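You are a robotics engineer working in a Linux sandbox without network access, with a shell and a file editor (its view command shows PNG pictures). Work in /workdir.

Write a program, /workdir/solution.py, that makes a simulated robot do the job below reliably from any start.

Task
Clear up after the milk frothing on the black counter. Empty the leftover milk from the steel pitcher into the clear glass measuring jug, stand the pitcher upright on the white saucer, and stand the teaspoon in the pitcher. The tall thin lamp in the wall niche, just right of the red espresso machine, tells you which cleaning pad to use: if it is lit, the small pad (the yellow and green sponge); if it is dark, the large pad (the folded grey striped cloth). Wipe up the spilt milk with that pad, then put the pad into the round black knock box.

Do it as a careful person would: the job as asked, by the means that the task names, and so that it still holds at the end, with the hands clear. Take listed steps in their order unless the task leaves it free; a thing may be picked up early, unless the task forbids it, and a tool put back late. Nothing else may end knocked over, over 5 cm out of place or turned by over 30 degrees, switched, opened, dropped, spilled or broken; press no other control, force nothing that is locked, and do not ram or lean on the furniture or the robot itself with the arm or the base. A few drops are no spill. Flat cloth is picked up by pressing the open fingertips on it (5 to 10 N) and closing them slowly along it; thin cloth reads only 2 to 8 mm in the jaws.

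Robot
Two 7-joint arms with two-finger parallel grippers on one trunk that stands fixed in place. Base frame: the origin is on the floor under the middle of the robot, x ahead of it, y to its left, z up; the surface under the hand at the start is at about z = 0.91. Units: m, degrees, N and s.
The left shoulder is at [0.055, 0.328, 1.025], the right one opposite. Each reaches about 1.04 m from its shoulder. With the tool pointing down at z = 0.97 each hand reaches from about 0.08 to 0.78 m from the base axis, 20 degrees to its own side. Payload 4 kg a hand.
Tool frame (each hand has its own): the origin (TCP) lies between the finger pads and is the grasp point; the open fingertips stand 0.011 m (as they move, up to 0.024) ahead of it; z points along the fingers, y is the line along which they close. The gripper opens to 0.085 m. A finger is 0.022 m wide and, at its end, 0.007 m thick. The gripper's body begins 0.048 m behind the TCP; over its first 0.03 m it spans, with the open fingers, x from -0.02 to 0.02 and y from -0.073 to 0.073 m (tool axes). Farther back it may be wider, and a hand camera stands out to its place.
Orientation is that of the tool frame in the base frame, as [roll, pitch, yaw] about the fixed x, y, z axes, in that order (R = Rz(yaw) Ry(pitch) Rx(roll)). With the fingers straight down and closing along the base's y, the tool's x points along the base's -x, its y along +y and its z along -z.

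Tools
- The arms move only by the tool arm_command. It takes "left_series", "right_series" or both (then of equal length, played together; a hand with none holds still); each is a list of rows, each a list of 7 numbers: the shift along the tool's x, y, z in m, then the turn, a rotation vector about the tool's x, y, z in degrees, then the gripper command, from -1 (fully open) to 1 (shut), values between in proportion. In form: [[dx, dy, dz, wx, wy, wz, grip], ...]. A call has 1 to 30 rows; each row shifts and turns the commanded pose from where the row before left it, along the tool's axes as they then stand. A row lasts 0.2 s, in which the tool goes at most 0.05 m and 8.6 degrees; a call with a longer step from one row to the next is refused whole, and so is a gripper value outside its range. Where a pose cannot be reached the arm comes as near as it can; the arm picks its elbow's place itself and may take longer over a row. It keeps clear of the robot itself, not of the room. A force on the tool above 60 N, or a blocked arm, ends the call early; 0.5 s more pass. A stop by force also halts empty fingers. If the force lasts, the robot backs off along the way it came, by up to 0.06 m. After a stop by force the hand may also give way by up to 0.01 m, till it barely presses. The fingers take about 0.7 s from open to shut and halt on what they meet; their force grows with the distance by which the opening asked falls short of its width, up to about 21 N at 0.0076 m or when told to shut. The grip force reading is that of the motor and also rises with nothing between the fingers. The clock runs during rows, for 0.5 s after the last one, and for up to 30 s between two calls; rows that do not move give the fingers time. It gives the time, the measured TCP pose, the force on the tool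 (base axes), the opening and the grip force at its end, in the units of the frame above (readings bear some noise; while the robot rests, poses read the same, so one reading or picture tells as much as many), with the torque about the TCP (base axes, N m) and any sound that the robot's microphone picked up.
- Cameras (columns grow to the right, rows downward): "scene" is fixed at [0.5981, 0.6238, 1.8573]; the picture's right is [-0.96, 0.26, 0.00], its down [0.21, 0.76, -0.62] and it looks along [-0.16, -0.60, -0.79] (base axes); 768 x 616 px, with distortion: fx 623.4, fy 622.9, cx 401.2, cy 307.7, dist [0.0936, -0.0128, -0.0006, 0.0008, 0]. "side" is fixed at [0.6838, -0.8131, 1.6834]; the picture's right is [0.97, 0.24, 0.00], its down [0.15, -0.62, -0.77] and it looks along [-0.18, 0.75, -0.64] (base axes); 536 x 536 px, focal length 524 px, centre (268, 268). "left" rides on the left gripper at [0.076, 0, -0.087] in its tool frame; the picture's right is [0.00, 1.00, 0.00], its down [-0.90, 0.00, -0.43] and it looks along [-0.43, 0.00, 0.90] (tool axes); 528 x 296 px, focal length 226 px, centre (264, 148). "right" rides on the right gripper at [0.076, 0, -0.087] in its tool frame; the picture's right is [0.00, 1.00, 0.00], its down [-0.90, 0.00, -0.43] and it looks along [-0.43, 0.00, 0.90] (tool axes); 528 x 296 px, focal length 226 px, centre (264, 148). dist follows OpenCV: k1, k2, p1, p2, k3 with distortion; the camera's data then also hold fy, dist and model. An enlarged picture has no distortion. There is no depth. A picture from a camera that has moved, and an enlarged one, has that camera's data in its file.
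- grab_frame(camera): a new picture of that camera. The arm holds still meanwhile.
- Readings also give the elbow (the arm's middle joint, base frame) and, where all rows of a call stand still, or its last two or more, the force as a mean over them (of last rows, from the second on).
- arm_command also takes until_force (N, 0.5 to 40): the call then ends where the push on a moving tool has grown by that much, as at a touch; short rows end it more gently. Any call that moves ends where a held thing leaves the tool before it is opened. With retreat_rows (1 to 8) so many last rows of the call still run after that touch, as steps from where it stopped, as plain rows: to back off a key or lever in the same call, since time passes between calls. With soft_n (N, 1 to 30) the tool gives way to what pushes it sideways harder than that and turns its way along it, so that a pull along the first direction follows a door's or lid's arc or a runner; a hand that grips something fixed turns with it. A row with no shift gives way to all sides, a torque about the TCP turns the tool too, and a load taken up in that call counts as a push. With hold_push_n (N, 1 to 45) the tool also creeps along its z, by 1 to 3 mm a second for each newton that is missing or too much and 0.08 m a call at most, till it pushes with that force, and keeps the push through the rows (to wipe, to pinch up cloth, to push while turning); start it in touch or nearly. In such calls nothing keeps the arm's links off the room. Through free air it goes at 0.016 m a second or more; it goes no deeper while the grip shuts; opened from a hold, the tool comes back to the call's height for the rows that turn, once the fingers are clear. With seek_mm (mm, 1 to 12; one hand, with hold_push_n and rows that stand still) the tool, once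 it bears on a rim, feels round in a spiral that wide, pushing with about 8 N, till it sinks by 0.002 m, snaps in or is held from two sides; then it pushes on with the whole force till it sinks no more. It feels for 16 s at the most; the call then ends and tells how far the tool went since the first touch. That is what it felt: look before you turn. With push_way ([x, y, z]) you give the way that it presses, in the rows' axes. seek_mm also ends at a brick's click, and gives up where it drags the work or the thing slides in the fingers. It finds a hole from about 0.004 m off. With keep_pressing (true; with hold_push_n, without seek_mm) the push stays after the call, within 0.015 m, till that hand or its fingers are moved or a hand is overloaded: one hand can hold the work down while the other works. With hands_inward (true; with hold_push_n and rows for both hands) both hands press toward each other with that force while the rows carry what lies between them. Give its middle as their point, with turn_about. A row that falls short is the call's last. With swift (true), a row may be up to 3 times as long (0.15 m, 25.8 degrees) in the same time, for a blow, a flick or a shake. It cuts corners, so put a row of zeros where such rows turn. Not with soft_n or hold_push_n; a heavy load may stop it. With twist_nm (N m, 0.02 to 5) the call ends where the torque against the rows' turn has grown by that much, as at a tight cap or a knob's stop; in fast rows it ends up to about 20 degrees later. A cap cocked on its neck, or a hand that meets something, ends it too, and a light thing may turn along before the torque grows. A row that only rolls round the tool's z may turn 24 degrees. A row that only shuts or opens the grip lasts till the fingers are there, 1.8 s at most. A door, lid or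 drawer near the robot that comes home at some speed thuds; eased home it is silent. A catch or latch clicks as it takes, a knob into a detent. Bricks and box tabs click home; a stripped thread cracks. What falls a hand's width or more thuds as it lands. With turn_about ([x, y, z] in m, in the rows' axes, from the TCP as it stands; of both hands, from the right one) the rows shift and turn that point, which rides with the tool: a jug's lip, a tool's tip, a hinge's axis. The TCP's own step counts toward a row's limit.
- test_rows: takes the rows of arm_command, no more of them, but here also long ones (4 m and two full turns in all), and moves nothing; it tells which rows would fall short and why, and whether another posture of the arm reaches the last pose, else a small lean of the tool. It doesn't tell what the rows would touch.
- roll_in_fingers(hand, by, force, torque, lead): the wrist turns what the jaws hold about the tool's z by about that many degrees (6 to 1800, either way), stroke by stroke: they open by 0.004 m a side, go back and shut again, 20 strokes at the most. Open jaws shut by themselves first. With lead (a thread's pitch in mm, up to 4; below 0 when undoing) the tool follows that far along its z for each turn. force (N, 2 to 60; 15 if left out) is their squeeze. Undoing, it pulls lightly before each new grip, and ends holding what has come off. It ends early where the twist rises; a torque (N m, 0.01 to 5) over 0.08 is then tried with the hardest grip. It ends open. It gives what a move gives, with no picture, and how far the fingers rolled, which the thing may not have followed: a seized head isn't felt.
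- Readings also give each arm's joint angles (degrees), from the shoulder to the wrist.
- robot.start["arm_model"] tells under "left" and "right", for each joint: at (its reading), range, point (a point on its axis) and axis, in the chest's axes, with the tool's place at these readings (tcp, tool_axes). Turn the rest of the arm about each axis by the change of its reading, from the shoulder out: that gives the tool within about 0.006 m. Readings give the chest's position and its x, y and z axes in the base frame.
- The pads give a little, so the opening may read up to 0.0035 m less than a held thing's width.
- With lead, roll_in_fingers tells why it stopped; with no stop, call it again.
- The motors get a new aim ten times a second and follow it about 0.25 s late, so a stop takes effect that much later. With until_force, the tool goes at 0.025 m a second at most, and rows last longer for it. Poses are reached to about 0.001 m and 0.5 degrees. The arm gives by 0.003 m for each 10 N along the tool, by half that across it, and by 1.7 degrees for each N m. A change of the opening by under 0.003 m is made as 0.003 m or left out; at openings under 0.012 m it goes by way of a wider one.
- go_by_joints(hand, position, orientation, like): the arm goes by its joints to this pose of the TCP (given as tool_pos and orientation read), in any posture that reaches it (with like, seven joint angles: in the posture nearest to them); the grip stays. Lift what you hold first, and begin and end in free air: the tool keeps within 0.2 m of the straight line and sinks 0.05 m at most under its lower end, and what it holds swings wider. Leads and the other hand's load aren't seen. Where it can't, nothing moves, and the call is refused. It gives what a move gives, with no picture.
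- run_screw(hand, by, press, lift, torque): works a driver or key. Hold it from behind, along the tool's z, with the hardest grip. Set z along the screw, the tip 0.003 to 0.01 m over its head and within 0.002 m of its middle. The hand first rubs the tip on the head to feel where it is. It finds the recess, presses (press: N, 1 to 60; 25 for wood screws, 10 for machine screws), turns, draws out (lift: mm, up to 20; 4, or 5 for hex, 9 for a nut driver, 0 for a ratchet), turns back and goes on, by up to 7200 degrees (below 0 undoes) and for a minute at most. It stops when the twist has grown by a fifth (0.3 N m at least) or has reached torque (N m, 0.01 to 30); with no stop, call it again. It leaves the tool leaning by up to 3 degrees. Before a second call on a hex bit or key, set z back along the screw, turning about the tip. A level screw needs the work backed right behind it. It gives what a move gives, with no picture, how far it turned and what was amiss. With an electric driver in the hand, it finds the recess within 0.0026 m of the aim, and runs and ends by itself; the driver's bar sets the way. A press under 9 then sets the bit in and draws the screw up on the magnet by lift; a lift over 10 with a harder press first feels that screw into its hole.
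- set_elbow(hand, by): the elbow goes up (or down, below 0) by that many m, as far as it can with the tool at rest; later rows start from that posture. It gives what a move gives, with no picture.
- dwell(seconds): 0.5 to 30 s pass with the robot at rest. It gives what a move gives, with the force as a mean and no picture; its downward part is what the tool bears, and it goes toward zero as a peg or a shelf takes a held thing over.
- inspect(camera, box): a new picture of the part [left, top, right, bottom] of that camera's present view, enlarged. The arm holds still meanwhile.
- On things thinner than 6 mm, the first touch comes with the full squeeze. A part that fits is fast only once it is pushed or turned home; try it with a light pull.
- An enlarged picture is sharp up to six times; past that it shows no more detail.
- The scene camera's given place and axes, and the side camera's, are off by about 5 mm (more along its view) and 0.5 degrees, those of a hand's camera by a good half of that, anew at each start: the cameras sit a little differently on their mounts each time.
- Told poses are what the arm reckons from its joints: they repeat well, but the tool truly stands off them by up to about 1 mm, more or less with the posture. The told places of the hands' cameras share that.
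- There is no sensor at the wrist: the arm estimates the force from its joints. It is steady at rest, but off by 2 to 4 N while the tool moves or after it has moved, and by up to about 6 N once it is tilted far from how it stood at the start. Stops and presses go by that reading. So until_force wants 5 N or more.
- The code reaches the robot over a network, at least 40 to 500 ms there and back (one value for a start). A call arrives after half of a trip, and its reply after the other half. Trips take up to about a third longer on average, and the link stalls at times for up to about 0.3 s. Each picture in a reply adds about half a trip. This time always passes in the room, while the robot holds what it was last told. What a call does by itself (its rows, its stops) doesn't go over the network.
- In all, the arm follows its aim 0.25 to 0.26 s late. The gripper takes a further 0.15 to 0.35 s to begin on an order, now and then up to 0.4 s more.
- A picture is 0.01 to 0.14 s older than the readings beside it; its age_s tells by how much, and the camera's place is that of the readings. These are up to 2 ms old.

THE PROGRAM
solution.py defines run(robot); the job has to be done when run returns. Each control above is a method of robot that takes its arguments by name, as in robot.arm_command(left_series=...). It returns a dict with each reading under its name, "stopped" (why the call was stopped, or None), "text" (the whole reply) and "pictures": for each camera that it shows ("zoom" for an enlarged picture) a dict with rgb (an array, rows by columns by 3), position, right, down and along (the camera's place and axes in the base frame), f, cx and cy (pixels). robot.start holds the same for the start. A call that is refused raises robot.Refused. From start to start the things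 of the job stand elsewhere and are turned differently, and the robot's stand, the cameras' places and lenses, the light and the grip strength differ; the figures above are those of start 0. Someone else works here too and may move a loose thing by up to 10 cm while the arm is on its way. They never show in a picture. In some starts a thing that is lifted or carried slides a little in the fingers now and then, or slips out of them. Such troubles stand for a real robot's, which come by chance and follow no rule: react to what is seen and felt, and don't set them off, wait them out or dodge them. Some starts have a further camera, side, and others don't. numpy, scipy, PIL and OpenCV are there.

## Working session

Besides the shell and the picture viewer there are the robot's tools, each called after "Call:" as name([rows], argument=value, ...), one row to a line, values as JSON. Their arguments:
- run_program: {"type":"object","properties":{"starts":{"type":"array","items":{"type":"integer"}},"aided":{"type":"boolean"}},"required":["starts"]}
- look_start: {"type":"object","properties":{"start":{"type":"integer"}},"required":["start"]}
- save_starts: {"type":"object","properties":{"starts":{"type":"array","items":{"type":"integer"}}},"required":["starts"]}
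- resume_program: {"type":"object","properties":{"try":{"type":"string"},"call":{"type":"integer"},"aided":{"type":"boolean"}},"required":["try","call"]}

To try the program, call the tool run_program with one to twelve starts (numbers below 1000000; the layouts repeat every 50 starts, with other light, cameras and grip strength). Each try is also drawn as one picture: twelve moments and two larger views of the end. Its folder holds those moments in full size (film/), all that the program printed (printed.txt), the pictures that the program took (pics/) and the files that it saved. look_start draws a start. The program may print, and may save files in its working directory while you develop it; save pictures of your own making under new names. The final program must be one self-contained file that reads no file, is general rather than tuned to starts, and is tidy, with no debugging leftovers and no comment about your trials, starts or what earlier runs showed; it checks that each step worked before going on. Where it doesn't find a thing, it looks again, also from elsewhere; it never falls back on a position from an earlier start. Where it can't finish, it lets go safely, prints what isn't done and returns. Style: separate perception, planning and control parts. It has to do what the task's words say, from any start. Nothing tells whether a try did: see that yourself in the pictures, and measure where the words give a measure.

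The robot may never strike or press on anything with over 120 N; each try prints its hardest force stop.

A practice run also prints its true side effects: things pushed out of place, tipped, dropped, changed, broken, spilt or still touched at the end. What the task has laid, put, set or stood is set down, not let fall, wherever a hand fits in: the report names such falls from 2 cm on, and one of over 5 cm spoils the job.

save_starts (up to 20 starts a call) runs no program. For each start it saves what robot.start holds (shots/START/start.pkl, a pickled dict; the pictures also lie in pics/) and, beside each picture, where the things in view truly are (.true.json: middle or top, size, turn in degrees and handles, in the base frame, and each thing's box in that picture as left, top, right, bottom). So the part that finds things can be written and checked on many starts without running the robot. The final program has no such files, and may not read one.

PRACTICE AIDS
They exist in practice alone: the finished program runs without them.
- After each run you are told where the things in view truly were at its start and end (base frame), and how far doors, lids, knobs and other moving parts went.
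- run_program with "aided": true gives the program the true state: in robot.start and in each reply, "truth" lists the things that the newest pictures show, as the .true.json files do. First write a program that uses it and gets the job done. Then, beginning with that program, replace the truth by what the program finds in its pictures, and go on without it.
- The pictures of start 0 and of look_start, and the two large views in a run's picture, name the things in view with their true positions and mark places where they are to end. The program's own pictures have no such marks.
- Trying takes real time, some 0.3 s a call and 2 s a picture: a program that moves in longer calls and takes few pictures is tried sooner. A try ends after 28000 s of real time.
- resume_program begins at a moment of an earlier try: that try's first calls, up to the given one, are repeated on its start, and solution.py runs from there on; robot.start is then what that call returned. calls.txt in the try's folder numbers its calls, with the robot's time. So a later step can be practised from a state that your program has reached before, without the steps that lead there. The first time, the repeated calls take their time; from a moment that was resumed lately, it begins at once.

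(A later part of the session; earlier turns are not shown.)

```bash
cd /workdir; wc -l src/*; cat src/50_ways*
```

```text
   42 src/00_head.py
   78 src/10_geometry.py
  181 src/20_views.py
  237 src/25_finding.py
  157 src/30_tracking.py
  159 src/40_kinematics.py
  161 src/45_planner.py
  356 src/50_ways.py
  141 src/60_control.py
  337 src/70_job.py
 1849 total
# ---------------------------------------------------------------- planning: the ways to do each step

@dataclass(frozen=True)
class Pinch:
    """The fingers' opening before a grip, the opening asked of them, and the range that they read in it."""
    spread: float
    squeeze: float
    reads: tuple


PINCHES = {
    "pitcher": Pinch(0.026, 0.0, (0.003, 0.012)),
    "pitcher's neck": Pinch(FULL_OPENING, 0.0, (0.05, 0.078)),
    "spoon": Pinch(0.03, 0.0, (0.002, 0.014)),
    "sponge": Pinch(FULL_OPENING, 0.03, (0.012, 0.05)),
    "cloth": Pinch(FULL_OPENING, 0.0, (0.0015, 0.03)),
}


def ring(radius, height, thickness):
    return np.c_[arc(radius), np.tile((height, thickness), (49, 1))]


# Balls round each thing that is carried, in its own axes.
BALLS = {
    "pitcher": np.array([(0, 0, 0.025, 0.046), (0, 0, 0.07, 0.042), (-0.05, 0, 0.065, 0.03)]),
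    "spoon": np.array([(x, 0, 0.007, 0.016) for x in np.linspace(-0.056, 0.056, 5)]),
    "sponge": np.array([(x, y, 0.015, 0.024) for x in (-0.029, 0, 0.029) for y in (-0.014, 0.014)]),
    "cloth": np.array([(0, 0, 0, 0.04), (0, 0, -0.025, 0.04)]),
}

# What a hand that reaches into a thing has to miss, as balls in that thing's axes.
WALLS = {
    "pitcher": np.vstack([ring(0.032, 0.095, 0.002), (-0.047, 0, 0.084, 0.011), (-0.061, 0, 0.076, 0.011), (0, 0, 0.04, 0.045)]),
    "knock box": np.vstack([ring(0.0675, height, 0.003) for height in (0.117, 0.1, 0.083, 0.066)]
                           + [[(x, 0, 0.1, 0.009) for x in np.linspace(-0.06, 0.06, 17)]]),
}


def furniture(machine):
    """Boxes round what is fixed in the room, by their low and high corners."""
    if machine is None:
        return [((0.2, -3, 0), (3, 3, TOP + 0.13))] + furniture(MACHINE_KEEP_OUT)
    x, y = machine
    return [((x - 0.015, y - 0.02, 0), (3, 3, 1.45)),               # the espresso machine
            ((x - 0.05, y - 0.04, 1.29), (3, 3, 1.45)),             # its knobs
            ((x - 0.125, y + 0.125, 0), (3, 3, 1.45)),              # the handles of its filters
            ((x - 0.01, y - 0.105, 1.105), (x + 0.06, y, 1.29)),    # its steam wand
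            ((x + 0.165, -3, 0), (3, 3, 1.005)),                    # the row of tools by the wall
            ((x + 0.075, -3, 1.36), (3, 3, 3)),                     # the screen
            ((x + 0.32, -3, 0), (3, 3, 3))]                         # the wall


def watching(side):
    """Poses out of the way, from which the hand's camera overlooks the counter."""
    sign = 1 if side == "left" else -1
    return [Option([tool_pose((0.40, sign * (0.37 + aside), 1.33), -15 * sign, 45 + steeper)], 5 * abs(aside) + 0.02 * steeper)
            for aside, steeper in itertools.product((0, 0.05, -0.05), (0, 15))]


def facing_lamp(attempt):
    """Poses from which the left hand's camera looks past the espresso machine into the niche."""
    point = np.array([0.45, 0.27, 1.28]) + attempt * np.array([0.03, -0.07, -0.01])
    return [Option([tool_pose(point, 25 + 4 * attempt, descent, False)], descent - 45) for descent in (45, 50)]


def overlooking(point):
    """Poses from which a hand's camera looks down on a point."""
    for heading, descent, span in itertools.product(range(-100, 101, 20), (25, 40, 55, 70), (0.27, 0.42, 0.58)):
        cost = 0.006 * abs(heading - 30 * np.sign(point[1])) + 0.01 * abs(descent - 55) + span
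        yield Option([tool_pose(point, heading, descent) @ shift(z=-span)], cost)


def low_grip(x, height, descent, opening, camera_ahead):
    """A grip that points along a thing's x axis and has the fingertips' lowest corner at (x, 0, height)."""
    return tool_pose((x, 0, height), 0, descent, camera_ahead) @ shift(0.011 if camera_ahead else -0.011, 0, -tip_reach(opening))


def grips(name):
    """The tool's poses in a thing's own axes by which it can be taken, each with its cost."""
    if name == "pitcher":                       # by the handle's strap, which leans a little; it hangs on the inner finger
        strap = shift(-0.068, 0, 0.0695) @ turn("y", 6)
        return [(strap @ tool_pose((0, 0, -0.0002 * descent), side, descent) @ shift(z=0.003), 0.03 * (descent - 10))
                for side, descent in itertools.product((90, -90), (10, 17, 24, 30))]
    if name == "spoon":                         # by the handle, pointing toward the bowl
        return [(low_grip(-0.033, 0.0, descent, 0.0, ahead), 0.02 * abs(descent - 70))
                for descent, ahead in itertools.product((80, 70, 60), (True, False))]
    if name == "sponge":                        # across its width, behind the middle
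        return [(turn("z", end) @ low_grip(-0.014, 0.004, descent, PINCHES[name].squeeze, ahead), 0.02 * (descent - 35) + 0.2 * (not ahead))
                for end, descent, ahead in itertools.product((0, 180), (35, 45, 55, 65), (True, False))]
    return [(tool_pose((0, 0, 0.02), heading, 90), 0.0) for heading in (90, -90)]


def makeshift_grips(name):
    """Grips from above, which serve only to shunt a thing to a handier place."""
    if name == "pitcher":                       # by the neck, clear of spout and handle
        return [(tool_pose((0, 0, 0.087), end + skew, descent, ahead), 0.005 * (abs(skew) + abs(descent - 75)))
                for end, skew, descent, ahead in itertools.product((0, 180), (0, -35, 35), (55, 70, 90), (True, False))]
    x, height = (-0.033, 0.0) if name == "spoon" else (-0.01, 0.004)
    return [(low_grip(x + 0.02 * (descent > 90), height, descent, PINCHES[name].squeeze, ahead), 0.01 * abs(descent - 85))
            for descent, ahead in itertools.product((45, 60, 75, 90, 105, 120, 135), (True, False))]


def standoff(name, pose):
    """Where the hand is before it goes in to a grip."""
    rise, back = (0.0, 0.085) if name == "pitcher" else (0.06, 0.04)
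    return shift(z=rise) @ pose @ shift(z=-back)


def taking(name, choice, thing, _):
    """In to one of a choice of grips, and up."""
    for grip, cost in choice:
        pose = thing.pose @ grip
        yield Option([standoff(name, pose), pose, shift(z=0.14 if name == "pitcher" else 0.11) @ pose], cost, grip)


def shunting(name, spots, thing, _):
    """In to a makeshift grip, just over the counter to one of some spots, and out."""
    for (grip, cost), spot in itertools.product(makeshift_grips(name), spots):
        carry = [shift(z=SKIM) @ pose @ grip for pose in between(thing.pose, spot.pose, np.linspace(0, 1, 5))]
        yield Option([standoff(name, thing.pose @ grip), thing.pose @ grip, *carry, standoff(name, spot.pose @ grip)], cost, grip)


def pouring(jug, grip):
    """The pitcher tips about its lip, which comes down over the middle of the jug."""
    for heading in range(0, 360, 15):
        lip = jug.place[:2] - 0.012 * unit(heading)
        heights = jug.place[2] + 0.112 + np.interp(POUR_TILTS, (0, 45, 90, 120), (0.135, 0.08, 0.055, 0.05))
        poses = [shift(*lip, height) @ turn("z", heading) @ turn("y", tilt) @ shift(-0.038, 0, -0.095) @ grip
                 for tilt, height in zip(POUR_TILTS, heights)]
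        yield Option(poses + poses[-2::-1])


def standing(spots, grip):
    """Down onto one of some spots, and back out along the fingers."""
    for spot in spots:
        near = shift(z=SKIM) @ spot.pose @ grip
        yield Option([shift(z=0.1) @ near, near, near @ shift(z=-0.085)])


def onto_saucer(saucer, grip):
    return standing([Sighting(saucer.place + (0, 0, SAUCER_WELL), yaw, 0.0) for yaw in range(0, 360, 15)], grip)


def into_pitcher(pitcher, grip):
    """The spoon goes in bowl first, till it is just over the bottom; then the fingers draw back."""
    for heading, lean in itertools.product(range(0, 360, 20), (0, 8, 16)):
        axes = shift(*pitcher.place) @ turn("z", heading)
        spoon = shift(z=0.060) @ turn("y", 90 - lean) @ shift(-0.02, 0, -0.008) @ grip
        above = shift(-0.05 * np.sin(np.radians(lean)), 0, 0.13) @ spoon
        yield Option([axes @ above, axes @ spoon, shift(z=0.02) @ axes @ spoon @ shift(z=-0.06)], 0.01 * abs(lean - 8))


def wiping(spill, grip):
    """Down on the middle of the milk, to and fro across it in lanes, and up."""
    for heading, (margin, cost) in itertools.product(range(0, 360, 15), ((0.02, 0.0), (0.005, 0.5), (-0.01, 1.0))):
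        local = spill @ turn("z", heading)[:2, :2]
        low, high = local.min(0), local.max(0)
        middle, (along, across) = (low + high) / 2, np.maximum((high - low) / 2 + (margin, margin - 0.025), (0.02, 0.008))
        lanes = np.linspace(-across, across, max(3, int(np.ceil(across / 0.015)) + 1))
        strokes = [(way * end * along, lane) for lane, way in zip(lanes, itertools.cycle((1, -1))) for end in (-1, 1)]
        poses = [turn("z", heading) @ shift(*(middle + stop), TOP) @ grip for stop in [(0, 0)] + strokes + [(0, 0)]]
        yield Option([shift(z=0.08) @ poses[0]] + poses + [shift(z=0.14) @ poses[-1]], cost)


def mopping(spill, grip):
    """Like wiping, but the cloth is limp, so the fingers may lean."""
    for lean in (0, -20, 20):
        for option in wiping(spill, grip @ shift(z=tip_reach(0)) @ turn("y", lean) @ shift(z=-tip_reach(0))):
            yield replace(option, cost=option.cost + 0.03 * abs(lean))


@functools.cache
def sponge_slots():
    """Where the sponge fits, on end, between the knock box's bar and its wall: its poses over and in it, and a cost."""
    edges = np.array([(x, y, z) for x in np.linspace(-0.045, 0.045, 13) for y in (-0.03, 0.03) for z in (0, 0.029)])
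    slots = []
    for side, twist, lean, sway in itertools.product((1, -1), (0, -12, 12), (0, 12, 24), (0, -12, 12, -24, 24)):
        gap = turn("z", 90) @ shift(side * 0.031, 0, 0.105) @ turn("z", twist) @ turn("y", side * lean)
        on_end = turn("x", sway) @ turn("y", 90) @ shift(z=-0.0145)
        room = np.inf
        for depth in np.arange(-0.042, 0.045, 0.007):
            x, y, z = placed(gap @ shift(z=-depth) @ on_end, edges).T
            room = min(room, np.where(z < 0.12, 0.065 - np.hypot(x, y), np.inf).min(), np.hypot(y, z - 0.1).min() - 0.009)
            if room > -0.002 and depth > -0.025:
                cost = 15 * (0.045 - depth) + 0.008 * (abs(sway) + abs(twist) + lean) + shortfall(room, 0.006)
                slots.append((gap @ shift(z=0.11) @ on_end, gap @ shift(z=-depth) @ on_end, cost))
    return slots


def sponge_into_box(box, grip):
    """The sponge goes in far end first, as far down as the fingers reach."""
    held = turn("z", 180 * (grip[0, 2] < 0)) @ grip
    for axes in (box.pose, box.pose @ turn("z", 180)):
        for above, inside, cost in sponge_slots():
            yield Option([axes @ pose @ held for pose in (above, inside, above)], cost)


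def cloth_into_box(box, _):
    """The cloth hangs from the fingertips, which dip in between the bar and the wall."""
    leans, sways = range(-30, 31, 15), range(-60, 61, 20)
    for end, side, lean, sway, depth in itertools.product((0, 180), (1, -1), leans, sways, (0.03, 0.015, 0.0)):
        tips = box.pose @ turn("z", end) @ shift(0, side * 0.035, 0.12 - depth) @ turn("x", lean) @ turn("y", sway)
        inside = tips @ tool_pose((0, 0, tip_reach(0)), 0, 90)
        above = shift(z=0.1 + depth) @ inside
        yield Option([above, inside, above], 15 * (0.03 - depth) + 0.015 * abs(lean) + 0.01 * abs(sway))


@dataclass
class Load:
    """What a hand holds, the tool's pose in that thing's axes, and how the fingers are set."""
    name: str
    grip: np.ndarray
    pinch: Pinch = None

    @property
    def balls(self):
        return shape_at(np.linalg.inv(self.grip), BALLS[self.name])


@dataclass
class Errand:
    """A move at a thing: its ways for a place and a grip, and the fingers' widest opening on them.

    The hand and its load keep clear of the target, or they "touch" it, or reach "into" it.
    """
    target: str
    ways: object
    opening: float
    contact: str = None


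POUR = Errand("jug", pouring, 0.01)
ONTO_SAUCER = Errand("saucer", onto_saucer, PINCHES["pitcher"].spread, "touch")
INTO_PITCHER = Errand("pitcher", into_pitcher, 0.025, "into")
WIPE = {"sponge": Errand("spill", wiping, 0.03, "touch"), "cloth": Errand("spill", mopping, 0.01, "touch")}
INTO_BOX = {"sponge": Errand("knock box", sponge_into_box, 0.07, "into"), "cloth": Errand("knock box", cloth_into_box, 0.03, "into")}


def fetching(name, choice):
    return Errand(name, functools.partial(taking, name, choice), PINCHES[name].spread, "touch")


def laden(load, opening):
    """A hand and what it holds, as balls in the tool's axes."""
    return np.vstack([hand_shape(opening), load.balls]) if load else hand_shape(opening)


class Foresight:
    """Plans errands among the things as they were last seen."""

    def __init__(self, scene, arms):
        self.scene, self.arms = scene, arms
        self.reserve = 0.008                    # for what may turn out otherwise by the time of a later errand

    def space(self, arm, without=(), walls=np.zeros((0, 4))):
        other = next(other for other in self.arms if other is not arm)
        limbs = np.vstack([other.kinematics.link_balls(other.joints), shape_at(other.pose, laden(other.load, FULL_OPENING))])
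        return Space(TRUNK + self.scene.cylinders(without), furniture(self.scene.machine), np.vstack([limbs + (0, 0, 0, 0.03), walls]))

    def planner(self, arm, load, errand=None, reserve=0.0):
        opening, contact = (errand.opening, errand.contact) if errand else (FULL_OPENING, None)
        shape, carried = laden(load, opening if load else FULL_OPENING), [load.name] if load else []
        space = self.space(arm, carried)
        if contact == "touch":
            work = laden(load, opening), self.space(arm, carried + [errand.target])
        elif contact == "into":
            walls = shape_at(self.scene.things[errand.target].pose, WALLS[errand.target])
            work = hand_shape(opening), self.space(arm, carried + [errand.target], walls)
        else:
            work = shape, space
        upright = load.grip[2, :3] if load and load.name == "pitcher" else None
        return Planner(arm.kinematics, shape, space, *work, upright, 1.2 if upright is None else 0.45, reserve)

    def plans(self, arm, joints, load, errand, reserve=0.0):
        place = self.scene.spill if errand.target == "spill" else self.scene.things.get(errand.target)
        return self.planner(arm, load, errand, reserve).plans(joints, errand.ways(place, load and load.grip))

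    def cost_after(self, arm, joints, load, errands):
        """The cost of doing errands one after another; infinite where one of them cannot be done."""
        cost = 0.0
        for errand in errands:
            plan = next(self.plans(arm, joints, load, errand, self.reserve), None)
            if plan is None:
                return np.inf
            cost, joints = cost + plan.cost, plan.end
        return cost

    def viewpoints(self, arm, point, used):
        """Poses that overlook a point; those with a free line of sight and far from the `used` ones are liked best."""
        space, options = self.space(arm), list(overlooking(point))
        for option in options:
            line = np.linspace(placed(option.path[0], HAND_CAMERA), point, 20)
            line = line[np.linalg.norm(line - point, axis=1) > 0.15]
            option.cost += shortfall(space.clearance(np.c_[line, np.zeros(len(line))]), 0.03)
            option.cost += sum(3 * shortfall(separation(option.path[0], pose)[0], 0.35) for pose in used)
        return options

    def grasp(self, errand, sequel):
        """The arm and the plan for taking a thing such that the errands of `sequel` can follow, or None."""
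        thing, found = self.scene.things[errand.target], []
        for arm in sorted(self.arms, key=lambda arm: distance(arm.kinematics.shoulder, thing.place)):
            tried = {}
            for plan in self.plans(arm, arm.joints, None, errand):
                costs = tried.setdefault(id(plan.option), [])
                if len(costs) < 2 and not np.isfinite(costs).any():
                    costs.append(plan.cost + self.cost_after(arm, plan.end, Load(errand.target, plan.option.detail), sequel))
                    found += [(costs[-1], arm, plan)] if np.isfinite(costs[-1]) else []
                if len(found) >= 3 or len(tried) > 12:
                    break
            if found:
                return min(found, key=lambda entry: entry[0])[1:]
        return None

    def shunt(self, name, sequel, pinch):
        """The errand of moving a thing along the counter to where it can well be taken for `sequel`."""
        def within_reach(spot):
            gaps = [space.clearance(shape_at(pose, BALLS[name])) for pose in between(thing.pose, spot.pose, np.linspace(0, 1, 12))]
            return min(gaps) > min(0.008, gaps[0] - 0.002)

        def handy(spot):
            later = copy.copy(self)
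            later.scene = copy.copy(self.scene)
            later.scene.things = {**self.scene.things, name: spot}
            return later.grasp(fetching(name, [entry for entry in grips(name) if entry[1] < 0.3]), sequel)

        thing = self.scene.things[name]
        arm = nearest(self.arms, thing.place)
        space = self.space(arm, [name, "spill"])
        spots = filter(handy, itertools.islice(filter(within_reach, self.free_spots(arm, name, thing.place)), 60))
        return Errand(name, functools.partial(shunting, name, list(itertools.islice(spots, 4))), pinch.spread, "touch")

    def aside(self, arm):
        """The errand of setting the load down on the open counter."""
        spots = self.free_spots(arm, arm.load.name, arm.pose[:3, 3])[:60]
        return Errand(None, lambda _, grip: standing(spots, grip), arm.load.pinch.spread)

    def free_spots(self, arm, name, near):
        """Spots with room round them; those that are handy for an arm and near a point come first."""
        space, shoulder, spots = self.space(arm, [name]), arm.kinematics.shoulder, []
        pointing = heading_of(grips(name)[0][0][:2, 2]) if name != "cloth" else 0
        edge = self.scene.open_counter()[0][0]
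        for x, y in itertools.product(np.arange(edge + 0.1, edge + 0.46, 0.05), np.arange(-0.55, 0.46, 0.05)):
            reach = distance((x, y), shoulder)
            room = space.clearance(np.array([(x, y, TOP, LOOKS[name].size)]))
            for slant in (0, 180, -40, 40, 140, 220) if room > 0.01 else ():
                yaw = heading_of(np.array((x, y)) - shoulder[:2]) - pointing + slant
                cost = abs(reach - 0.55) + 0.2 * shortfall(room, 0.1) + 0.001 * abs(wrapped(2 * slant)) / 2
                spots.append((cost + distance((x, y), near), Sighting(np.array([x, y, TOP]), yaw, 0.0)))
        return [spot for _, spot in sorted(spots, key=lambda entry: entry[0])]


def nearest(arms, point):
    return min(arms, key=lambda arm: distance(arm.kinematics.shoulder, point))
```

```bash
cd /workdir; cat src/00_head.py src/45_planner.py src/70_job.py
```

```text
"""Clears up after the milk frothing.

The parts, in order: geometry, perception (pictures, finding things, keeping track of them),
planning (the arms, the choice of motions, the ways to do each step), control, and the job itself.
Lengths are in metres and angles in degrees, except for joint angles, which are in radians.
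"""

import copy
import functools
import itertools
from dataclasses import dataclass, replace

import cv2
import numpy as np
from scipy import ndimage
from scipy.spatial.transform import Rotation

# The room
TOP = 0.91                                      # height of the counter
COUNTER = ((0.24, -0.70), (0.88, 0.60))         # about where its corners are, as far as the cameras see it
LOOKOUTS = ((0.55, 0.25, TOP), (0.55, -0.3, TOP))   # where to look for what has not been seen
LAMP_NICHE = np.array([1.15, 0.66, 1.2])        # about where to look for the lamp
OPEN_COUNTER = ((-0.39, -1.35), (0.16, 0.0))    # the corners of its free part, from the machine's corner
MACHINE_KEEP_OUT = (0.6, 0.53)                  # the arms stay short of this corner till the machine is seen

# The robot
SIDES = ("left", "right")
FULL_OPENING = 0.085
HAND_CAMERA = (0.076, 0, -0.087)                # in the tool's axes
JOINT_MARGIN = 5                                # degrees kept from the ends of the joints
WRIST_SPAN = (0.26, 0.728)                      # least and greatest distance from shoulder to wrist
TRUNK = [(-0.05, 0, 0.055, 2.0), (0.055, 0.328, 0.06, 1.08), (0.055, -0.328, 0.06, 1.08)]   # x, y, radius, top
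MAX_ROWS = 30
BRISK, GENTLE, CREEP = (0.045, 8), (0.02, 4), (0.004, 2)    # metres and degrees in a row

# The job
ATTEMPTS = 8                                    # at each step
SAUCER_WELL = 0.013                             # how high the saucer holds the pitcher
POUR_TILTS = np.arange(0, 121, 10)
SKIM = 0.008                                    # how high a thing hangs just before it is set down


# ---------------------------------------------------------------- planning: the choice of motions

@dataclass
class Option:
    """One way to do a step: the tool's path, how little it is liked, and what the step needs to know of it."""
    path: list
    cost: float = 0.0
    detail: object = None


@dataclass
class Plan:
    """An option that the arm can follow; the postures of `route` lead to its path, and `end` is the last on it."""
    option: Option
    cost: float
    route: list
    end: np.ndarray


@dataclass
class Planner:
    """Chooses among options by playing them through with one arm.

    On the route, `shape` (the hand and its load) keeps clear of all of `space`; on the path itself,
    `work_shape` keeps clear of `work_space`, which leaves out what the step is meant to touch.
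    Where `upright` is given, that axis of the tool stays pointing up on the route. The route is at most
    `detour` longer than the straight line. The path stays feasible if it turns out to lie off by `reserve`.
    """
    kinematics: Kinematics
    shape: np.ndarray
    space: Space
    work_shape: np.ndarray
    work_space: Space
    upright: np.ndarray
    detour: float
    reserve: float

    def tightness(self, path):
        """How near the hand comes to what it should miss on a path; infinite where it cannot go there."""
        wrists = np.array([placed(pose, self.kinematics.wrist) for pose in path])
        spans = np.linalg.norm(wrists - self.kinematics.shoulder, axis=1)
        if spans.min() < WRIST_SPAN[0] or spans.max() > WRIST_SPAN[1] - self.reserve:
            return np.inf
        least = 0.002 + self.reserve / 8
        if self.work_space.hand_clearance(path, self.work_shape) < least:
            return np.inf
        gap = min(self.work_space.hand_clearance(traced(path), self.work_shape), self.space.hand_clearance(path[:1], self.shape))
        return 2 * shortfall(gap, 0.015) if gap > least else np.inf

    def strain(self, track):
        """How near the joints come to their ends, the wrist to straight and the links to the room."""
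        if track is None:
            return np.inf
        gap = self.work_space.link_clearance(self.kinematics, track[::2] + track[-1:])
        margin = min(self.kinematics.margin(joints) for joints in track)
        bend = np.degrees(min(abs(joints[5]) for joints in track))
        return shortfall(gap, 0.1) + shortfall(margin, 25) + shortfall(bend, 25) if gap > 0.01 else np.inf

    def ends(self, joints, option):
        """Plans for an option that have only their first posture for a route."""
        cost = option.cost + self.tightness(option.path)
        if not np.isfinite(cost):
            return
        poses = traced(option.path)
        for posture in self.kinematics.postures(poses[0]):
            track = self.kinematics.follow(posture, poses, JOINT_MARGIN + 300 * self.reserve)
            travel = 0.2 * np.abs(posture - joints).max() + 0.12 * abs(posture[2]) + 0.08 * abs(posture[4])
            total = cost + travel + self.strain(track)
            if np.isfinite(total):
                yield Plan(option, total, [posture], track[-1])

    def plans(self, joints, options):
        """Plans from a posture, in about the order of their worth."""
        options, pending = sorted(options, key=lambda option: option.cost), []
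        for option, bound in zip(options, [later.cost + 0.6 for later in options[1:]] + [np.inf]):
            pending = sorted([*pending, *self.ends(joints, option)], key=lambda plan: plan.cost)
            while pending and pending[0].cost <= bound:
                plan = pending.pop(0)
                route = self.route(joints, plan.route[0])
                if route:
                    yield replace(plan, route=route)

    def plan(self, joints, options):
        return next(self.plans(joints, options), None)

    def can_follow(self, joints, path):
        """Whether the tool can go straight on from a posture through the poses of a path."""
        poses = traced([self.kinematics.forward(joints)[0]] + path)[1:]
        return self.work_space.hand_clearance(poses[2:] or poses, self.work_shape) > -0.002 \
            and np.isfinite(self.strain(self.kinematics.follow(joints, poses, margin=1.5)))

    def gap(self, track):
        """The least room round arm, hand and load in these postures; none where the load would tilt."""
        poses = [self.kinematics.forward(joints)[0] for joints in track]
        if self.upright is not None and min(pose[2, :3] @ self.upright for pose in poses) < np.cos(np.radians(18)):
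            return -1.0
        lowest = min((balls[:, 2] - balls[:, 3]).min() for balls in (shape_at(pose, self.shape) for pose in poses))
        return min(self.space.hand_clearance(poses, self.shape), lowest - TOP, self.space.link_clearance(self.kinematics, track))

    def route(self, start, goal):
        """Postures to pass on the way from one to another, or None."""
        wanted = np.clip(0.8 * self.gap([start, goal]), 0.002, 0.035)
        for detour in self.detours(start, goal):
            if all(via is not None and self.gap([via]) > wanted for via in detour):
                legs = list(zip([start] + detour, detour + [goal]))
                tracks = (np.linspace(a, b, 2 + int(np.abs(b - a).max() / 0.09)) for a, b in legs)
                if self.excess(legs) < self.detour and all(self.gap(track) >= wanted for track in tracks):
                    return [hop for leg in legs for hop in self.hops(*leg)]
        return None

    def places(self, start, goal):
        """Where the tool passes as the joints go evenly from one posture to another."""
        return np.array([self.kinematics.forward(joints)[0][:3, 3] for joints in np.linspace(start, goal, 9)])

    def excess(self, legs):
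        """By how much the tool's way over some legs is longer than the straight line."""
        places = np.vstack([self.places(*leg) for leg in legs])
        return np.linalg.norm(np.diff(places, axis=0), axis=1).sum() - np.linalg.norm(places[-1] - places[0])

    def detours(self, start, goal):
        """Lists of postures that a route might pass, the plainest first."""
        yield []
        level = min(self.kinematics.forward(joints)[0][2, 3] for joints in (start, goal))
        for shares, rise in itertools.product(((0.5,), (0.2, 0.5, 0.8)), (0.04, 0.1, 0.18)):
            yield [self.raised(start + share * (goal - start), level + rise) for share in shares]
        random = np.random.default_rng(0)
        limits = self.kinematics.limits + np.radians([15, -15])
        for spread in np.linspace(0.1, 0.8, 50):
            via = start + random.uniform(0.3, 0.7) * (goal - start) + spread * random.normal(size=7) * (0.8, 0.6, 0.6, 0.8, 1, 1, 1)
            yield [self.raised(np.clip(via, limits[:, 0], limits[:, 1]), level + 0.1)]

    def raised(self, joints, height):
        """A nearby posture with the tool at that height or more, over the counter, and the load upright; or None."""
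        pose = self.kinematics.forward(joints)[0]
        goal = pose.copy()
        goal[[0, 2], 3] = np.maximum(goal[[0, 2], 3], (0.3, height))
        if self.upright is not None:
            goal[:3, :3] = Rotation.align_vectors([(0, 0, 1)], [pose[:3, :3] @ self.upright])[0].as_matrix() @ pose[:3, :3]
        track = self.kinematics.follow(joints, subdivided([pose, goal], 0.04, 10))
        return track[-1] if track else None

    def hops(self, start, goal):
        """Cuts a move by the joints into short parts in which the tool keeps near the straight line."""
        places = self.places(start, goal)
        strays = np.linalg.norm(places - np.linspace(places[0], places[-1], 9), axis=1).max()
        short = np.abs(goal - start).max() < np.radians(100 if self.upright is None else 50)
        if short and strays < 0.14 and places[:, 2].min() > min(places[0, 2], places[-1, 2]) - 0.03:
            return [goal]
        middle = (start + goal) / 2
        return self.hops(start, middle) + self.hops(middle, goal)


def traced(path):
    """The poses at which a path is checked."""
    return path[:1] + (subdivided(path, 0.025, 8) if len(path) > 1 else [])


def shortfall(value, wanted):
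    return max(0.0, 1 - value / wanted) ** 2


class Worker:
    """Both arms and the cameras: takes things, brings them somewhere and puts them down."""

    def __init__(self, robot):
        self.link = Link(robot)
        self.left, self.right = self.arms = [Arm(self.link, side) for side in SIDES]
        self.eyes = Eyes(self.link, self.arms)
        self.scene = Scene(self.eyes)
        self.foresight = Foresight(self.scene, self.arms)

    def holder(self, name):
        return next((arm for arm in self.arms if arm.load and arm.load.name == name), None)

    def others(self, arm):
        return [other for other in self.arms if other is not arm]

    def go(self, arm, options):
        """Takes an arm through free air to the best of some poses; tells whether there was a way."""
        if np.dot(separation(arm.pose, options[0].path[0]), (1, 0.002)) < 0.02:
            return True
        plan = self.foresight.planner(arm, arm.load).plan(arm.joints, options)
        if plan:
            arm.lead_in(plan)
        return plan is not None

    def stand_by(self, arm):
        """Takes an arm out of the way, first straight up if it is hemmed in."""
        if not self.go(arm, watching(arm.side)):
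            arm.move([shift(z=0.06) @ arm.pose], GENTLE)
            if not self.go(arm, watching(arm.side)):
                raise Trouble(f"the {arm.side} arm has no free way back")

    def look_for(self, look, points, idle):
        """What a look finds; where that is nothing, an idle arm's camera helps, over one point after another."""
        found, used = look(), []
        for point in points:
            arm = nearest(idle, point)
            if not found and self.go(arm, self.foresight.viewpoints(arm, np.array(point), used)):
                used.append(arm.pose)
                found = look()
                self.stand_by(arm)
        return found

    def locate(self, name, idle):
        """Sights a thing, near where it was or else anywhere."""
        known = self.scene.things.get(name)
        found = known and self.look_for(lambda: self.scene.sight(name, known), [known.place] * 2, idle)
        found = found or self.look_for(lambda: self.scene.sight(name), LOOKOUTS, idle)
        if not found:
            raise Trouble(f"the {name} is not to be seen")
        return found

    def approach(self, errand, choose):
        """Leads a hand to the start of an errand, and on after the target if that has been moved.

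        `choose` gives the arm and its plan. Gives the arm and the path, fitted to a last look at the target.
        """
        for _ in range(4):
            before, chosen = self.scene.things[errand.target], choose()
            if chosen is None:
                raise NoWay(f"no arm has a way to the {errand.target}")
            arm, plan = chosen
            self.stand_by(*self.others(arm))
            arm.lead_in(plan)
            after = self.locate(errand.target, self.others(arm))
            if after.agrees_with(before, LOOKS[errand.target]):
                path = [after.pose @ np.linalg.inv(before.pose) @ pose for pose in plan.option.path]
                if self.foresight.planner(arm, arm.load, errand).can_follow(arm.joints, path):
                    return arm, path
        raise Trouble(f"the hand does not get to the {errand.target}")

    def bring(self, arm, errand):
        """Carries the load to the start of an errand; gives the path from there on."""
        def choose():
            plan = next(self.foresight.plans(arm, arm.joints, arm.load, errand), None)
            return plan and (arm, plan)

        path = self.approach(errand, choose)[1]
        self.check_hold(arm)
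        return path

    def take(self, name, sequel):
        """Takes a thing such that the errands of `sequel` can be done, if need be from a handier place; gives the arm."""
        arm = self.holder(name)
        if arm:
            return arm
        for needed in [name] + [errand.target for errand in sequel if errand.target in LOOKS]:
            if needed not in self.scene.things or not self.scene.things[needed].score:
                self.locate(needed, self.arms)
        try:
            return self.pick_up(name, sequel)
        except NoWay:
            self.shunt(name, sequel)
            return self.pick_up(name, sequel)

    def pick_up(self, name, sequel):
        arm, (_, lifted) = self.seize(fetching(name, grips(name)), sequel, PINCHES[name])
        arm.trail = []
        arm.move([lifted], GENTLE)
        self.check_hold(arm)
        return arm

    def shunt(self, name, sequel):
        """Moves a thing along the counter to where it can be picked up."""
        pinch = PINCHES["pitcher's neck" if name == "pitcher" else name]
        arm, (_, *carry, away) = self.seize(self.foresight.shunt(name, sequel, pinch), [], pinch)
        arm.trail = []
        arm.move(carry, GENTLE)
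        self.put_down(arm, (carry[-1], carry[-1], away))

    def seize(self, errand, sequel, pinch):
        """Closes a hand on the target of an errand; gives the arm and the path from the grip on."""
        name = errand.target
        arm, (start, pose, *rest) = self.approach(errand, lambda: self.foresight.grasp(errand, sequel))
        arm.trail = [start, pose]
        arm.move([start], GENTLE)
        arm.set_opening(pinch.spread)
        self.close_on(arm, name, pose, pinch.squeeze)
        arm.load = Load(name, np.linalg.inv(self.scene.things[name].pose) @ arm.pose, pinch)
        self.scene.remove(name)
        self.check_hold(arm)
        return arm, [pose, *rest]

    @staticmethod
    def close_on(arm, name, pose, squeeze):
        if name == "spoon":
            arm.move([shift(z=0.007) @ pose], GENTLE)
            if not arm.feel(shift(z=-0.012) @ pose):
                raise Trouble("the fingers did not meet the counter")
            arm.move([shift(z=0.002) @ arm.pose], CREEP)
            arm.set_opening(squeeze, rows=3)
        elif name == "cloth":
            arm.move([shift(z=0.012) @ pose], GENTLE)
            if not arm.feel(shift(z=-0.02) @ pose):
                raise Trouble("the fingers did not meet the cloth")
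            arm.set_opening(squeeze, rows=15, hold_push_n=7)
        else:
            arm.move([pose], GENTLE)
            arm.set_opening(squeeze, rows=3)

    @staticmethod
    def check_hold(arm):
        if not arm.holds():
            raise Trouble(f"the {arm.load.name} is not in the fingers")

    def check_place(self, name):
        if name and self.scene.has_moved(name):
            raise Trouble(f"the {name} has been moved")

    def release(self, arm, opening, way_out):
        """Opens the fingers, draws them off and takes the arm out of the way."""
        arm.set_opening(opening, rows=3)
        arm.load, arm.trail = None, [way_out, arm.pose]
        arm.back_out()
        arm.set_opening(FULL_OPENING)
        self.stand_by(arm)

    def put_down(self, arm, path, onto=None):
        """Lowers the load till it stands, on the counter or `onto` a thing, and lets go."""
        above, near, away = path
        name, arm.trail = arm.load.name, [above, near]
        arm.move([above, shift(z=0.008) @ near], GENTLE)
        if not arm.feel(shift(z=-0.03) @ near, pace=(0.003, 2)):
            raise Trouble(f"the {name} did not come to stand")
        self.check_hold(arm)
        self.check_place(onto)
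        self.scene.expect(name, arm.load_pose)
        self.release(arm, arm.load.pinch.spread, arm.pose @ np.linalg.inv(near) @ away)

    def put_aside(self, arm):
        """Sets the load down on a free part of the counter."""
        plan = next(self.foresight.plans(arm, arm.joints, arm.load, self.foresight.aside(arm)), None)
        if plan is None:
            raise NoWay(f"there is no free place for the {arm.load.name}")
        arm.lead_in(plan)
        self.put_down(arm, plan.option.path)

    def stow(self, name, errand):
        """Lowers a thing into the target of an errand and lets go of it there, unless that is done."""
        if name in self.scene.stowed:
            return
        arm = self.take(name, [errand])
        above, inside, away = self.bring(arm, errand)
        arm.trail = [above, inside]
        arm.move([above, between(above, inside, [0.15])[0]], GENTLE)
        arm.feel(inside)
        if arm.holds():
            self.check_place(errand.target)
            if separation(arm.pose, inside)[0] > 0.015:
                raise Trouble(f"the {name} does not go into the {errand.target}")
        self.scene.stowed.add(name)
        self.release(arm, errand.opening, arm.pose @ np.linalg.inv(inside) @ away)

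    def recover(self, keep_load):
        """Gets the hands clear after a step has gone wrong, and looks where everything is."""
        for arm in self.arms:
            if arm.load and not arm.holds():
                self.scene.expect(arm.load.name, arm.load_pose)
                arm.set_opening(arm.load.pinch.spread)
                arm.load = None
            arm.back_out()
            if arm.load and not (keep_load and arm.load.pinch is PINCHES[arm.load.name]):
                self.put_aside(arm)
            if not arm.load:
                arm.set_opening(FULL_OPENING)
                self.stand_by(arm)
        if self.scene.machine is not None:
            self.scene.survey(self.eyes.views())


# ---------------------------------------------------------------- the job

class Job:
    """The steps in their order. Each ends with a check, and can be taken up again after it has gone wrong."""

    def __init__(self, robot):
        self.worker = Worker(robot)
        self.eyes, self.scene = self.worker.eyes, self.worker.scene
        self.pad = None

    def look_round(self):
        """Reads the lamp, sets the cameras right and finds the things."""
        worker, lit, views = self.worker, None, list(self.eyes.first)
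        for attempt in range(3):
            if (lit is None or self.scene.machine is None) and worker.go(worker.left, facing_lamp(attempt)):
                views.append(self.eyes.view("left"))
                lit = read_lamp(self.eyes.close_up(views[-1], LAMP_NICHE, 0.22))
                self.scene.machine = find_machine(views[-1:])
        if lit is None or self.scene.machine is None:
            raise Trouble("the lamp beside the espresso machine is not to be seen")
        self.pad = "sponge" if lit else "cloth"
        for arm in worker.arms:
            worker.stand_by(arm)
        overview = self.eyes.views()
        self.eyes.mounts = calibrate(views + overview)
        self.scene.survey(overview)
        self.scene.find_spill()

    def empty_pitcher(self):
        worker = self.worker
        arm = worker.take("pitcher", [POUR, ONTO_SAUCER])
        arm.trail = worker.bring(arm, POUR)[:len(POUR_TILTS)]
        arm.move(arm.trail[:4], GENTLE)
        worker.check_place("jug")
        arm.move(arm.trail[4:], (0.01, 2))
        worker.link.call("dwell", seconds=2.0)
        arm.back_out()
        worker.check_hold(arm)
        milky = functools.partial(self.scene.shows_inside, "jug", lightness, 0.012, 0.03, 0.25)
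        if not worker.look_for(milky, [self.scene.things["jug"].place] * 2, worker.others(arm)):
            raise Trouble("no milk shows in the jug")

    def stand_pitcher(self):
        worker = self.worker
        arm = worker.take("pitcher", [ONTO_SAUCER])
        worker.put_down(arm, worker.bring(arm, ONTO_SAUCER), "saucer")
        saucer, pitcher = (worker.locate(name, worker.arms) for name in ("saucer", "pitcher"))
        if not pitcher.is_near(saucer):
            raise Trouble("the pitcher does not stand in the middle of the saucer")

    def stand_spoon(self):
        self.worker.stow("spoon", INTO_PITCHER)
        pitcher = self.worker.locate("pitcher", self.worker.arms)
        fallen = self.scene.sight("spoon", replace(pitcher, place=np.r_[pitcher.place[:2], TOP]))
        if fallen:
            self.scene.expect("spoon", fallen.pose)
            raise Trouble("the spoon lies beside the pitcher")
        if not pitcher.is_near(self.scene.things["saucer"]):
            self.stand_pitcher()

    def wipe_up(self):
        worker = self.worker
        if not len(self.scene.spill) and not worker.look_for(self.scene.find_spill, LOOKOUTS, worker.arms):
            raise Trouble("the spilt milk is not to be seen")
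        self.scene.find_spill()
        arm = worker.take(self.pad, [WIPE[self.pad], INTO_BOX[self.pad]])
        self.scene.survey(self.eyes.views())
        plan = next(worker.foresight.plans(arm, arm.joints, arm.load, WIPE[self.pad]), None)
        if plan is None:
            raise NoWay("the pad does not reach the milk")
        arm.lead_in(plan)
        above, down, *strokes, lifted = plan.option.path
        arm.trail = [above, down]
        arm.move([above, shift(z=0.012) @ down], GENTLE)
        if not arm.feel(shift(z=-0.015) @ down):
            raise Trouble("the pad did not meet the counter")
        sag = shift(z=arm.pose[2, 3] - down[2, 3])
        arm.slide([sag @ pose for pose in strokes], 6)
        arm.trail = [lifted, down]
        arm.back_out()
        worker.check_hold(arm)
        if not worker.look_for(self.scene.is_wiped, [np.r_[self.scene.spill.mean(0), TOP]], worker.others(arm)):
            raise Trouble("milk is left on the counter")

    def bin_pad(self):
        worker = self.worker
        worker.stow(self.pad, INTO_BOX[self.pad])
        box = worker.locate("knock box", worker.arms)
        binned = functools.partial(self.scene.shows_inside, "knock box", PAD_TINTS[self.pad], 0.095, 0.062, 0.04)
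        if not worker.look_for(binned, [box.place + (0, 0, 0.1)] * 2, worker.arms):
            self.scene.expect(self.pad, box.pose)
            raise Trouble(f"the {self.pad} does not show in the knock box")

    def attempt(self, step):
        """Tries a step till it has worked; tells whether it has."""
        troubles = []
        while len(troubles) < ATTEMPTS:
            try:
                if troubles:
                    self.worker.recover(keep_load=len(troubles) % 2 and not isinstance(troubles[-1], NoWay))
                step()
                return True
            except Trouble as trouble:
                print(f"{step.__name__}: {trouble}")
                troubles.append(trouble)
        return False

    def let_go(self):
        self.worker.recover(keep_load=False)

    def run(self):
        steps = {"read the lamp": self.look_round,
                 "empty the pitcher into the jug": self.empty_pitcher,
                 "stand the pitcher on the saucer": self.stand_pitcher,
                 "stand the teaspoon in the pitcher": self.stand_spoon,
                 "wipe up the spilt milk": self.wipe_up,
                 "put the pad into the knock box": self.bin_pad}
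        for index, step in enumerate(steps.values()):
            if not self.attempt(step):
                self.attempt(self.let_go)
                print("Not done:", "; ".join(list(steps)[index:]))
                return
        print("All done.")


def run(robot):
    Job(robot).run()
```

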